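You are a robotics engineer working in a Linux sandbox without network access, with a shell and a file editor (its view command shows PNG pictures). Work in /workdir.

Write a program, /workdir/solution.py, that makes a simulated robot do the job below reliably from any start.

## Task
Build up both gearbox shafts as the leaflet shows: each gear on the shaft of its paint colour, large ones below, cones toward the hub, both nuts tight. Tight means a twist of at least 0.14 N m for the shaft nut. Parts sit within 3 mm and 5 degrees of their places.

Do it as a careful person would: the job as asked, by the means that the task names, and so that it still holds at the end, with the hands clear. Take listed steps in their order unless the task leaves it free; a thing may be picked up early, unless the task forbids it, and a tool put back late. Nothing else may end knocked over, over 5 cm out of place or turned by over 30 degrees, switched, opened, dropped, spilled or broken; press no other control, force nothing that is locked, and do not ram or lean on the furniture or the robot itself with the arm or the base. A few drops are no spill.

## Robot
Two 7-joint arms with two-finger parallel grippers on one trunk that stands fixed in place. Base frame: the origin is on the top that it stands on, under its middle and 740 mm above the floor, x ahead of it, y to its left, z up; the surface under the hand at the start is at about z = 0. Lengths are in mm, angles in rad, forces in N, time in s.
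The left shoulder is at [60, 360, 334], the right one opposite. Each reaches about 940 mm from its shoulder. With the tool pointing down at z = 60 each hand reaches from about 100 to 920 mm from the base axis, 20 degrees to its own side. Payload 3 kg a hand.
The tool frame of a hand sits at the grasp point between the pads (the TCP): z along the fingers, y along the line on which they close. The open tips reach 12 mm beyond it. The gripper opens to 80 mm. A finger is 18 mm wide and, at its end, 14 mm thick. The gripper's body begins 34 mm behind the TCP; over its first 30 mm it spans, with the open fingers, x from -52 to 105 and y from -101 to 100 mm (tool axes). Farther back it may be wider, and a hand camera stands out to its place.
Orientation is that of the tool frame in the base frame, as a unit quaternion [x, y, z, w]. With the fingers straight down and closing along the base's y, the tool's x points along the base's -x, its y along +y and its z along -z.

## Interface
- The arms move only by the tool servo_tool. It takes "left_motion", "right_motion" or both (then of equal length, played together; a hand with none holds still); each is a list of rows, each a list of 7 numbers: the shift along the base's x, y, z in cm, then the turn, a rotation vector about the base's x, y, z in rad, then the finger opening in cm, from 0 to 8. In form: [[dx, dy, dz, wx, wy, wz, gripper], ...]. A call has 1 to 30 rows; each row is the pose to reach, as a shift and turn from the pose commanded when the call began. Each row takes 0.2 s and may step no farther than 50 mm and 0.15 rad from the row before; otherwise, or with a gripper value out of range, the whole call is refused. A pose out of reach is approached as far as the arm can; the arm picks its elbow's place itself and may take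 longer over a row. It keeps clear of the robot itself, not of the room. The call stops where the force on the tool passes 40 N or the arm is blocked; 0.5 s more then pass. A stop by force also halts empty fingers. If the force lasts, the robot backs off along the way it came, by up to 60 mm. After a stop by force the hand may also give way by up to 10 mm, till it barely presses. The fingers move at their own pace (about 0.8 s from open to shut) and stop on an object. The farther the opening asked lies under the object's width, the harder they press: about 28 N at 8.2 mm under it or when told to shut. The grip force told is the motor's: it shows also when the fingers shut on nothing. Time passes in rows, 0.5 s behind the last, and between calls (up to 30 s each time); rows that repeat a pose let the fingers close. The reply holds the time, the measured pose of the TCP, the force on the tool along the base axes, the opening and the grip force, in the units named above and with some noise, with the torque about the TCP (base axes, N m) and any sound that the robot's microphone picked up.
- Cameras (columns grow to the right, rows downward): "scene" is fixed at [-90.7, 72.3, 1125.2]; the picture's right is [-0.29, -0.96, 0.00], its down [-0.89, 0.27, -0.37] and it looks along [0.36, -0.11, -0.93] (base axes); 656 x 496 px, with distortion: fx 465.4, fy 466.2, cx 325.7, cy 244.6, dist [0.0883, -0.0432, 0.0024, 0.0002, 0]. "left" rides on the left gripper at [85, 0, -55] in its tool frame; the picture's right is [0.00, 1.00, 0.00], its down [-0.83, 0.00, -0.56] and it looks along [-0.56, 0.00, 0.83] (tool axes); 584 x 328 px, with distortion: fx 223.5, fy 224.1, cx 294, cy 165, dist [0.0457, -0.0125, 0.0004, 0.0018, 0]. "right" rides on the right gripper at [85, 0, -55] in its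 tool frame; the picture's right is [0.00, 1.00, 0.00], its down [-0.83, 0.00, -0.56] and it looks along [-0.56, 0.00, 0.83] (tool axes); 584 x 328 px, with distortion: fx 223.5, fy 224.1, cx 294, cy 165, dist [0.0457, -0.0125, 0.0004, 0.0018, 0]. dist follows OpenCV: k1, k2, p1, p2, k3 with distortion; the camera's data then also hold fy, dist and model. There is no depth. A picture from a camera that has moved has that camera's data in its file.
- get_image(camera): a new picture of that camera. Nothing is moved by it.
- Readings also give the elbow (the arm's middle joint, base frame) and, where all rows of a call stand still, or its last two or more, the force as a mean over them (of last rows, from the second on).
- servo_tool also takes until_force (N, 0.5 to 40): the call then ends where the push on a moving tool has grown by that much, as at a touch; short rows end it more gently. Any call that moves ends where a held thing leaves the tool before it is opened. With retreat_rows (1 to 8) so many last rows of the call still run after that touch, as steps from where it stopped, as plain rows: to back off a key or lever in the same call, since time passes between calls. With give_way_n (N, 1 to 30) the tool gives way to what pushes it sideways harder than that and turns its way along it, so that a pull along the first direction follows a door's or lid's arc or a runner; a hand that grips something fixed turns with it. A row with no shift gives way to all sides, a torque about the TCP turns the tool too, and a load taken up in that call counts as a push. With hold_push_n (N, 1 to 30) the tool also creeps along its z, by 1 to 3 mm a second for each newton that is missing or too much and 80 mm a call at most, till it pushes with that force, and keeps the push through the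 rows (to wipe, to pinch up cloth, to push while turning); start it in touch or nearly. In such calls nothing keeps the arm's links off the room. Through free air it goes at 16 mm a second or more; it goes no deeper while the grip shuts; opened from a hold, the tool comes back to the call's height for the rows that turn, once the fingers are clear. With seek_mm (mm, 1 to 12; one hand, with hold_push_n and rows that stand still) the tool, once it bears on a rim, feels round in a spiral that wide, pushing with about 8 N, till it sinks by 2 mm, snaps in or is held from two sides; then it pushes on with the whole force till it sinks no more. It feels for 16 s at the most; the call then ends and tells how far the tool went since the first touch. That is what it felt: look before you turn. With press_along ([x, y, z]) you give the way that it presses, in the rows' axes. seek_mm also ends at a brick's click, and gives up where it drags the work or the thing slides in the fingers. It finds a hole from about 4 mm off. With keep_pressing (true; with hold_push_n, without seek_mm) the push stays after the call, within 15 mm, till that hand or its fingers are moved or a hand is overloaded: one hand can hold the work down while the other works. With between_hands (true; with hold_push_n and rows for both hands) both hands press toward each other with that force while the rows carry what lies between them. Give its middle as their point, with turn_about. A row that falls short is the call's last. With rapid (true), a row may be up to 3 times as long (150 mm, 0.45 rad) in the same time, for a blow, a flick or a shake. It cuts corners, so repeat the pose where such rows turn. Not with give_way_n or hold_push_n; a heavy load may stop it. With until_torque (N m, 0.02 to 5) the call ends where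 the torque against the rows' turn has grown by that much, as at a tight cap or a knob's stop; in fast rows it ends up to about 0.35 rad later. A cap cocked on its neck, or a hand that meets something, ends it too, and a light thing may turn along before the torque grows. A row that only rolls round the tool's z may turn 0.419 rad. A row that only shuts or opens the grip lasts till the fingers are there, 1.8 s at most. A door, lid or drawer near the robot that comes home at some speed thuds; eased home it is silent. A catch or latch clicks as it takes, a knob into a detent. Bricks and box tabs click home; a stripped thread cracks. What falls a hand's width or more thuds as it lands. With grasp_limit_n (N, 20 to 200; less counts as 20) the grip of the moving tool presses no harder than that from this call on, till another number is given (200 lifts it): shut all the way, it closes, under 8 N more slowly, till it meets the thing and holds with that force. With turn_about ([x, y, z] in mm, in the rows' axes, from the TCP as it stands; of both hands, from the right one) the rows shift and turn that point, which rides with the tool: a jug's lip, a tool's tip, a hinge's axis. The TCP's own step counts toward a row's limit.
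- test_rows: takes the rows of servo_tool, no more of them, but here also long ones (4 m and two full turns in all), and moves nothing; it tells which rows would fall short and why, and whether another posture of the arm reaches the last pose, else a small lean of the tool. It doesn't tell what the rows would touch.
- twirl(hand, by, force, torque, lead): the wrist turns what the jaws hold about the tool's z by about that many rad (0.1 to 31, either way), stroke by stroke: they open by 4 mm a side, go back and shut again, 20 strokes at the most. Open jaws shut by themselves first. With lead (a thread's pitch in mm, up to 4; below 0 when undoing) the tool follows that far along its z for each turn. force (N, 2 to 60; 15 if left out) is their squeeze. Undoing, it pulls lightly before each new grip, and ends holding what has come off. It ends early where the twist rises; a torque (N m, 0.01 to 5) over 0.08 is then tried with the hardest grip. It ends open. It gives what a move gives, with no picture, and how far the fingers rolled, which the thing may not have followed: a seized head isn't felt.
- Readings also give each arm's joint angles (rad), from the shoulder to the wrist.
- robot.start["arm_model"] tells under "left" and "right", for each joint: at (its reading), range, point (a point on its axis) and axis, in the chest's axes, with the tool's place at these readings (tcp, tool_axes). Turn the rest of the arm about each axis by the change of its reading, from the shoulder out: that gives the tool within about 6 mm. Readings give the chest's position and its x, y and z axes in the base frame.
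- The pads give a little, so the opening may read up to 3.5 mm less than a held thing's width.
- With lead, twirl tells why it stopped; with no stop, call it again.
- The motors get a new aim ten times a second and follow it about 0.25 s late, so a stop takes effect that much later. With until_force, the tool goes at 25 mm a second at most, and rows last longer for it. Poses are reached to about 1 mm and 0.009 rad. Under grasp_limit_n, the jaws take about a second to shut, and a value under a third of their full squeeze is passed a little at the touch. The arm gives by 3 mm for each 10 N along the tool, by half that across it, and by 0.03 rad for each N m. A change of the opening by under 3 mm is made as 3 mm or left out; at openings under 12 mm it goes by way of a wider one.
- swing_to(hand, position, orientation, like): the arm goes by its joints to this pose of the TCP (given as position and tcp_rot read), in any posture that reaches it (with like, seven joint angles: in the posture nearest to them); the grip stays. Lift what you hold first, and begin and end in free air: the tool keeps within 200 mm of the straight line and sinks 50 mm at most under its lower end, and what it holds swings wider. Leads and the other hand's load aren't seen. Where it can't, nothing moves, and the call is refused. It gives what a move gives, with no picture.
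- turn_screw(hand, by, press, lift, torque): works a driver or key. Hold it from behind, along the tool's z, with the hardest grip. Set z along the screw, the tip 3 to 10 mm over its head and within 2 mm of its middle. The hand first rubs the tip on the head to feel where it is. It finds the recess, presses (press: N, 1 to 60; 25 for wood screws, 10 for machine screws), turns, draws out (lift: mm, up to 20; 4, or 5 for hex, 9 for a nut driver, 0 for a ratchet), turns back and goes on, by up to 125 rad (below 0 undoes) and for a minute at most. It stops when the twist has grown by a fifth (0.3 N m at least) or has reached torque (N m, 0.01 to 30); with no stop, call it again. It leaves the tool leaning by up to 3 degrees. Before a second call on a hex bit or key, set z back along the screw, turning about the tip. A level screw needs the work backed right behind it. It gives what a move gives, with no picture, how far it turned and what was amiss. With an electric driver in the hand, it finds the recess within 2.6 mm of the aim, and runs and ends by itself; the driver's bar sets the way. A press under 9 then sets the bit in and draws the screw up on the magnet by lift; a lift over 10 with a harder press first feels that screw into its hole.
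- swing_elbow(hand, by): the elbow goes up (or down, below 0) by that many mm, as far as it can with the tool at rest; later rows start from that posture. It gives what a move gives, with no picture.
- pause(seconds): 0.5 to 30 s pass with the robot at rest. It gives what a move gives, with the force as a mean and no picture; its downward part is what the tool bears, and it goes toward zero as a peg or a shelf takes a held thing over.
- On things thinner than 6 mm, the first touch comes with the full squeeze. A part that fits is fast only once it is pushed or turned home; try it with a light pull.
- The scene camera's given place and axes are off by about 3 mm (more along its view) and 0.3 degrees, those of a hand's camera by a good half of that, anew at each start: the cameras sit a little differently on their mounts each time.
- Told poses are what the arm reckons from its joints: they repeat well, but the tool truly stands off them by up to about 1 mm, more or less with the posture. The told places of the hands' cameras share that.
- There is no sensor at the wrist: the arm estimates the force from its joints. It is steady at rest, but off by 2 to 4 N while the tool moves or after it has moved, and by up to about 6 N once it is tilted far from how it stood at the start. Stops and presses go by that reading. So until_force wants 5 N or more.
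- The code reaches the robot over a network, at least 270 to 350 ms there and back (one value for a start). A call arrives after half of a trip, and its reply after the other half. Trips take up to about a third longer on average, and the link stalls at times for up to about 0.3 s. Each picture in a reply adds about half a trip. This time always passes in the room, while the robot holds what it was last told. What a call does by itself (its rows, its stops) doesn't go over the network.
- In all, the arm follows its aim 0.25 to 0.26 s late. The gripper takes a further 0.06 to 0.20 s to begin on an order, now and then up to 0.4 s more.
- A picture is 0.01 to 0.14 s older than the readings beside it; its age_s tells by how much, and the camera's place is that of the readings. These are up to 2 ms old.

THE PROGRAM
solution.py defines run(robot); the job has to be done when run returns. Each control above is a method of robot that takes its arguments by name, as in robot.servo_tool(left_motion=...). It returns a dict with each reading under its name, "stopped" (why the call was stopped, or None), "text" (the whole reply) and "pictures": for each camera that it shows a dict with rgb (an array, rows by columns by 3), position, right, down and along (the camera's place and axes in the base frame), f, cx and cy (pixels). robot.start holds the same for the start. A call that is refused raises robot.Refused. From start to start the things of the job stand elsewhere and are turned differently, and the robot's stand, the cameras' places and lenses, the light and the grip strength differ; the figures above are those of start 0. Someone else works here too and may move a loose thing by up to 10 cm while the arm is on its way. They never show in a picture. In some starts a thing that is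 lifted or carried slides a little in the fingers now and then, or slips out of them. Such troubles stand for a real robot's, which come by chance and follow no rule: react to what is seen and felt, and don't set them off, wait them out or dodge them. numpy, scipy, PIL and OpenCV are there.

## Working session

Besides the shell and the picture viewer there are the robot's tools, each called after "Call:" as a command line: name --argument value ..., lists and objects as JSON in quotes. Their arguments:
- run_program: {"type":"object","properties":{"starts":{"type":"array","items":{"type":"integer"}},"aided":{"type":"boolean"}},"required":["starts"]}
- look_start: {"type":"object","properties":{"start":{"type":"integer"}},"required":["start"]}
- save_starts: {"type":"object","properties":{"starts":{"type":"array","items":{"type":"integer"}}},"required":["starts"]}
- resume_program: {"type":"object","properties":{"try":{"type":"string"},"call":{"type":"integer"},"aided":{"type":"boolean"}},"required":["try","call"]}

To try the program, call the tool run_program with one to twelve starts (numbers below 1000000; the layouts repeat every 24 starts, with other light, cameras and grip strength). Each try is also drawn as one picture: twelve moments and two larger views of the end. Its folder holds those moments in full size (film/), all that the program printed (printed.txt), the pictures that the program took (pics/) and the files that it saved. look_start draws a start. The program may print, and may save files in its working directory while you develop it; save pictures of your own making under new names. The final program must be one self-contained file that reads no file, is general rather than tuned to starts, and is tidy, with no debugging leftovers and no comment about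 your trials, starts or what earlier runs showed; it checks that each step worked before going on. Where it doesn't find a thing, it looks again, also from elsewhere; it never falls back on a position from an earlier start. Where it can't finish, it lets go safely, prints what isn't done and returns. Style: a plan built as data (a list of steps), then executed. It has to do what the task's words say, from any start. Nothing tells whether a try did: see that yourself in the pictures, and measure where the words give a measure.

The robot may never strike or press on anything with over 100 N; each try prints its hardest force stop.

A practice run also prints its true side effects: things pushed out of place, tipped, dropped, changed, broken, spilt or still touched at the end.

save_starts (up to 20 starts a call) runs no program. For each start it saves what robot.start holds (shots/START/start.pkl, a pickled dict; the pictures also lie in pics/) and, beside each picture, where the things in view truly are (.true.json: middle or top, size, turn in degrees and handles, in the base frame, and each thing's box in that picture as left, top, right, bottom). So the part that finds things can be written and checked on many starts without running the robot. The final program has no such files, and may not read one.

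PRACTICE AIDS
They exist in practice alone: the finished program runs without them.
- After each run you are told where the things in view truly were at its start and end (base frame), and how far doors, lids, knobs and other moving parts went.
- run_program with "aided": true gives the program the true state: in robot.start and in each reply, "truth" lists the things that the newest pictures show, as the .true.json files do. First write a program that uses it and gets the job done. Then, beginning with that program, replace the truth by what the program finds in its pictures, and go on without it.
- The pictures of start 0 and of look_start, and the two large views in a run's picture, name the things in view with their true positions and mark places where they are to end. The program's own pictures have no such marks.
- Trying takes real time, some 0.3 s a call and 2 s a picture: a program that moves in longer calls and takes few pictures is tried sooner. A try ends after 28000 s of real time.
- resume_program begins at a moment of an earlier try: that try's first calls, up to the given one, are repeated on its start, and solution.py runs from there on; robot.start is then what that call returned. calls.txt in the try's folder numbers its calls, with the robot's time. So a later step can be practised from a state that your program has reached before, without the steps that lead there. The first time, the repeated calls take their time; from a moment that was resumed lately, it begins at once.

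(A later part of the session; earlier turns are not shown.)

View /workdir/dev/o63.png

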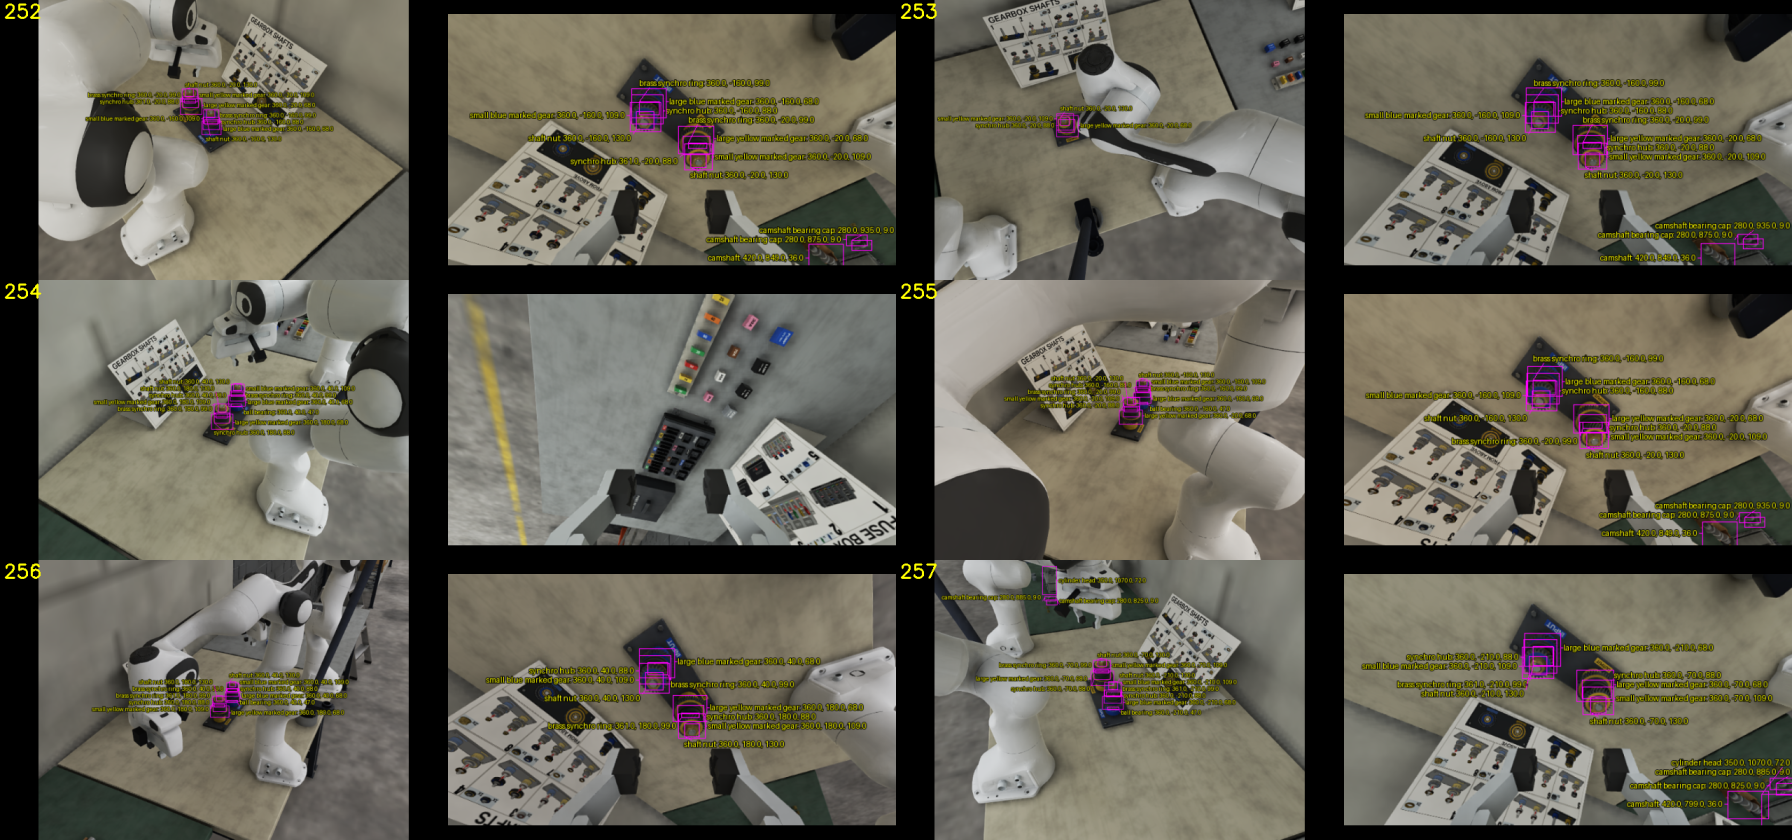

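View /workdir/dev/o.png

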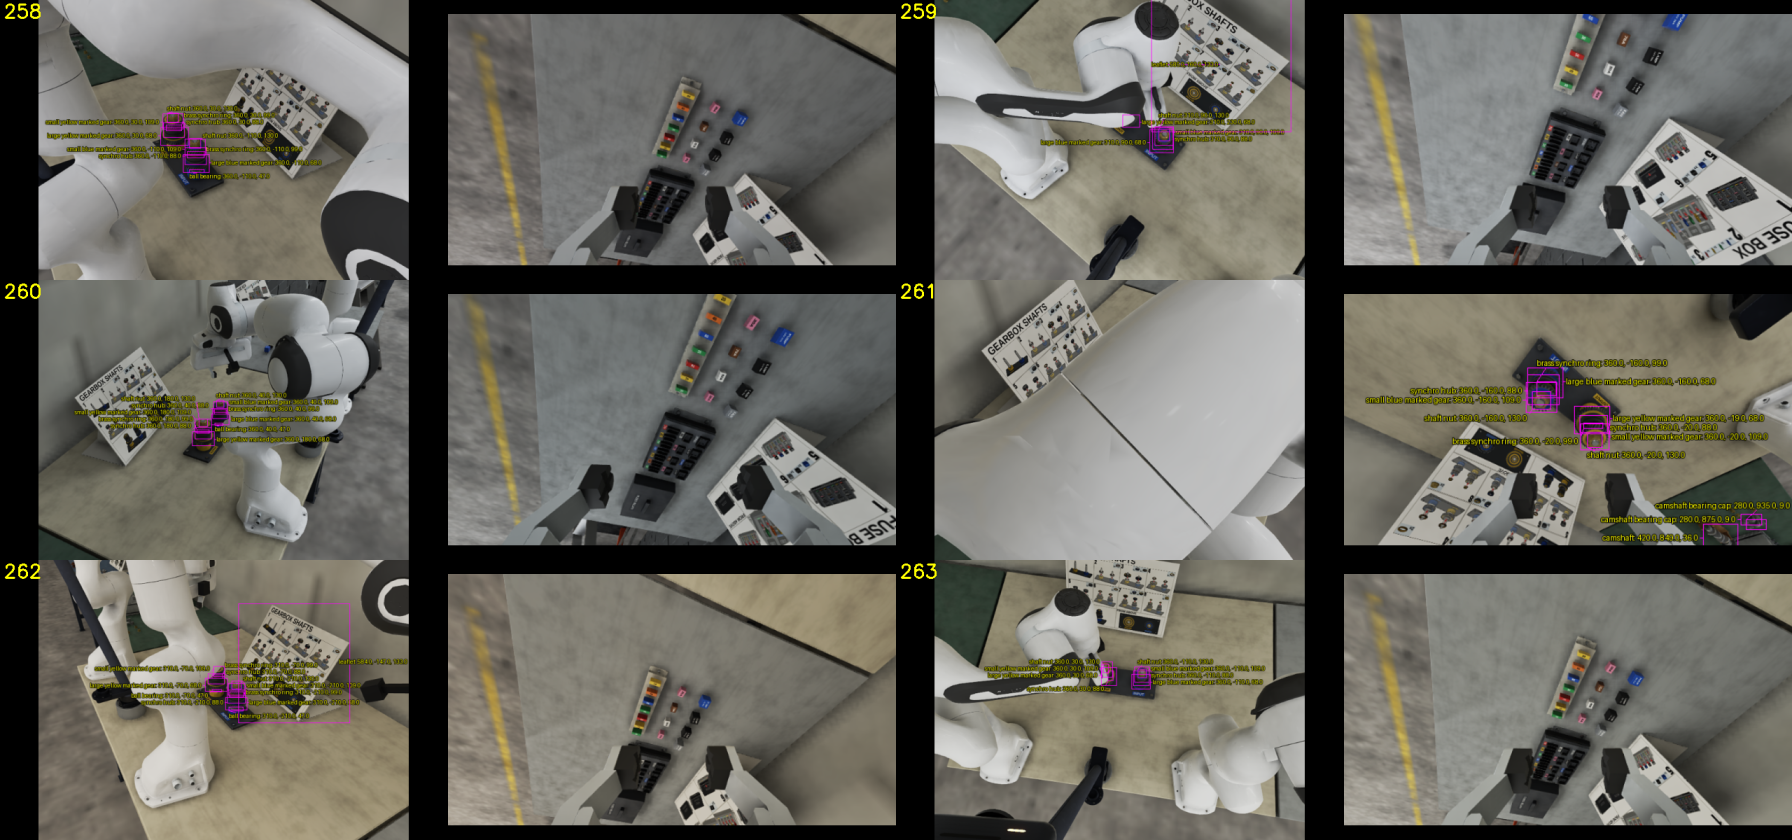

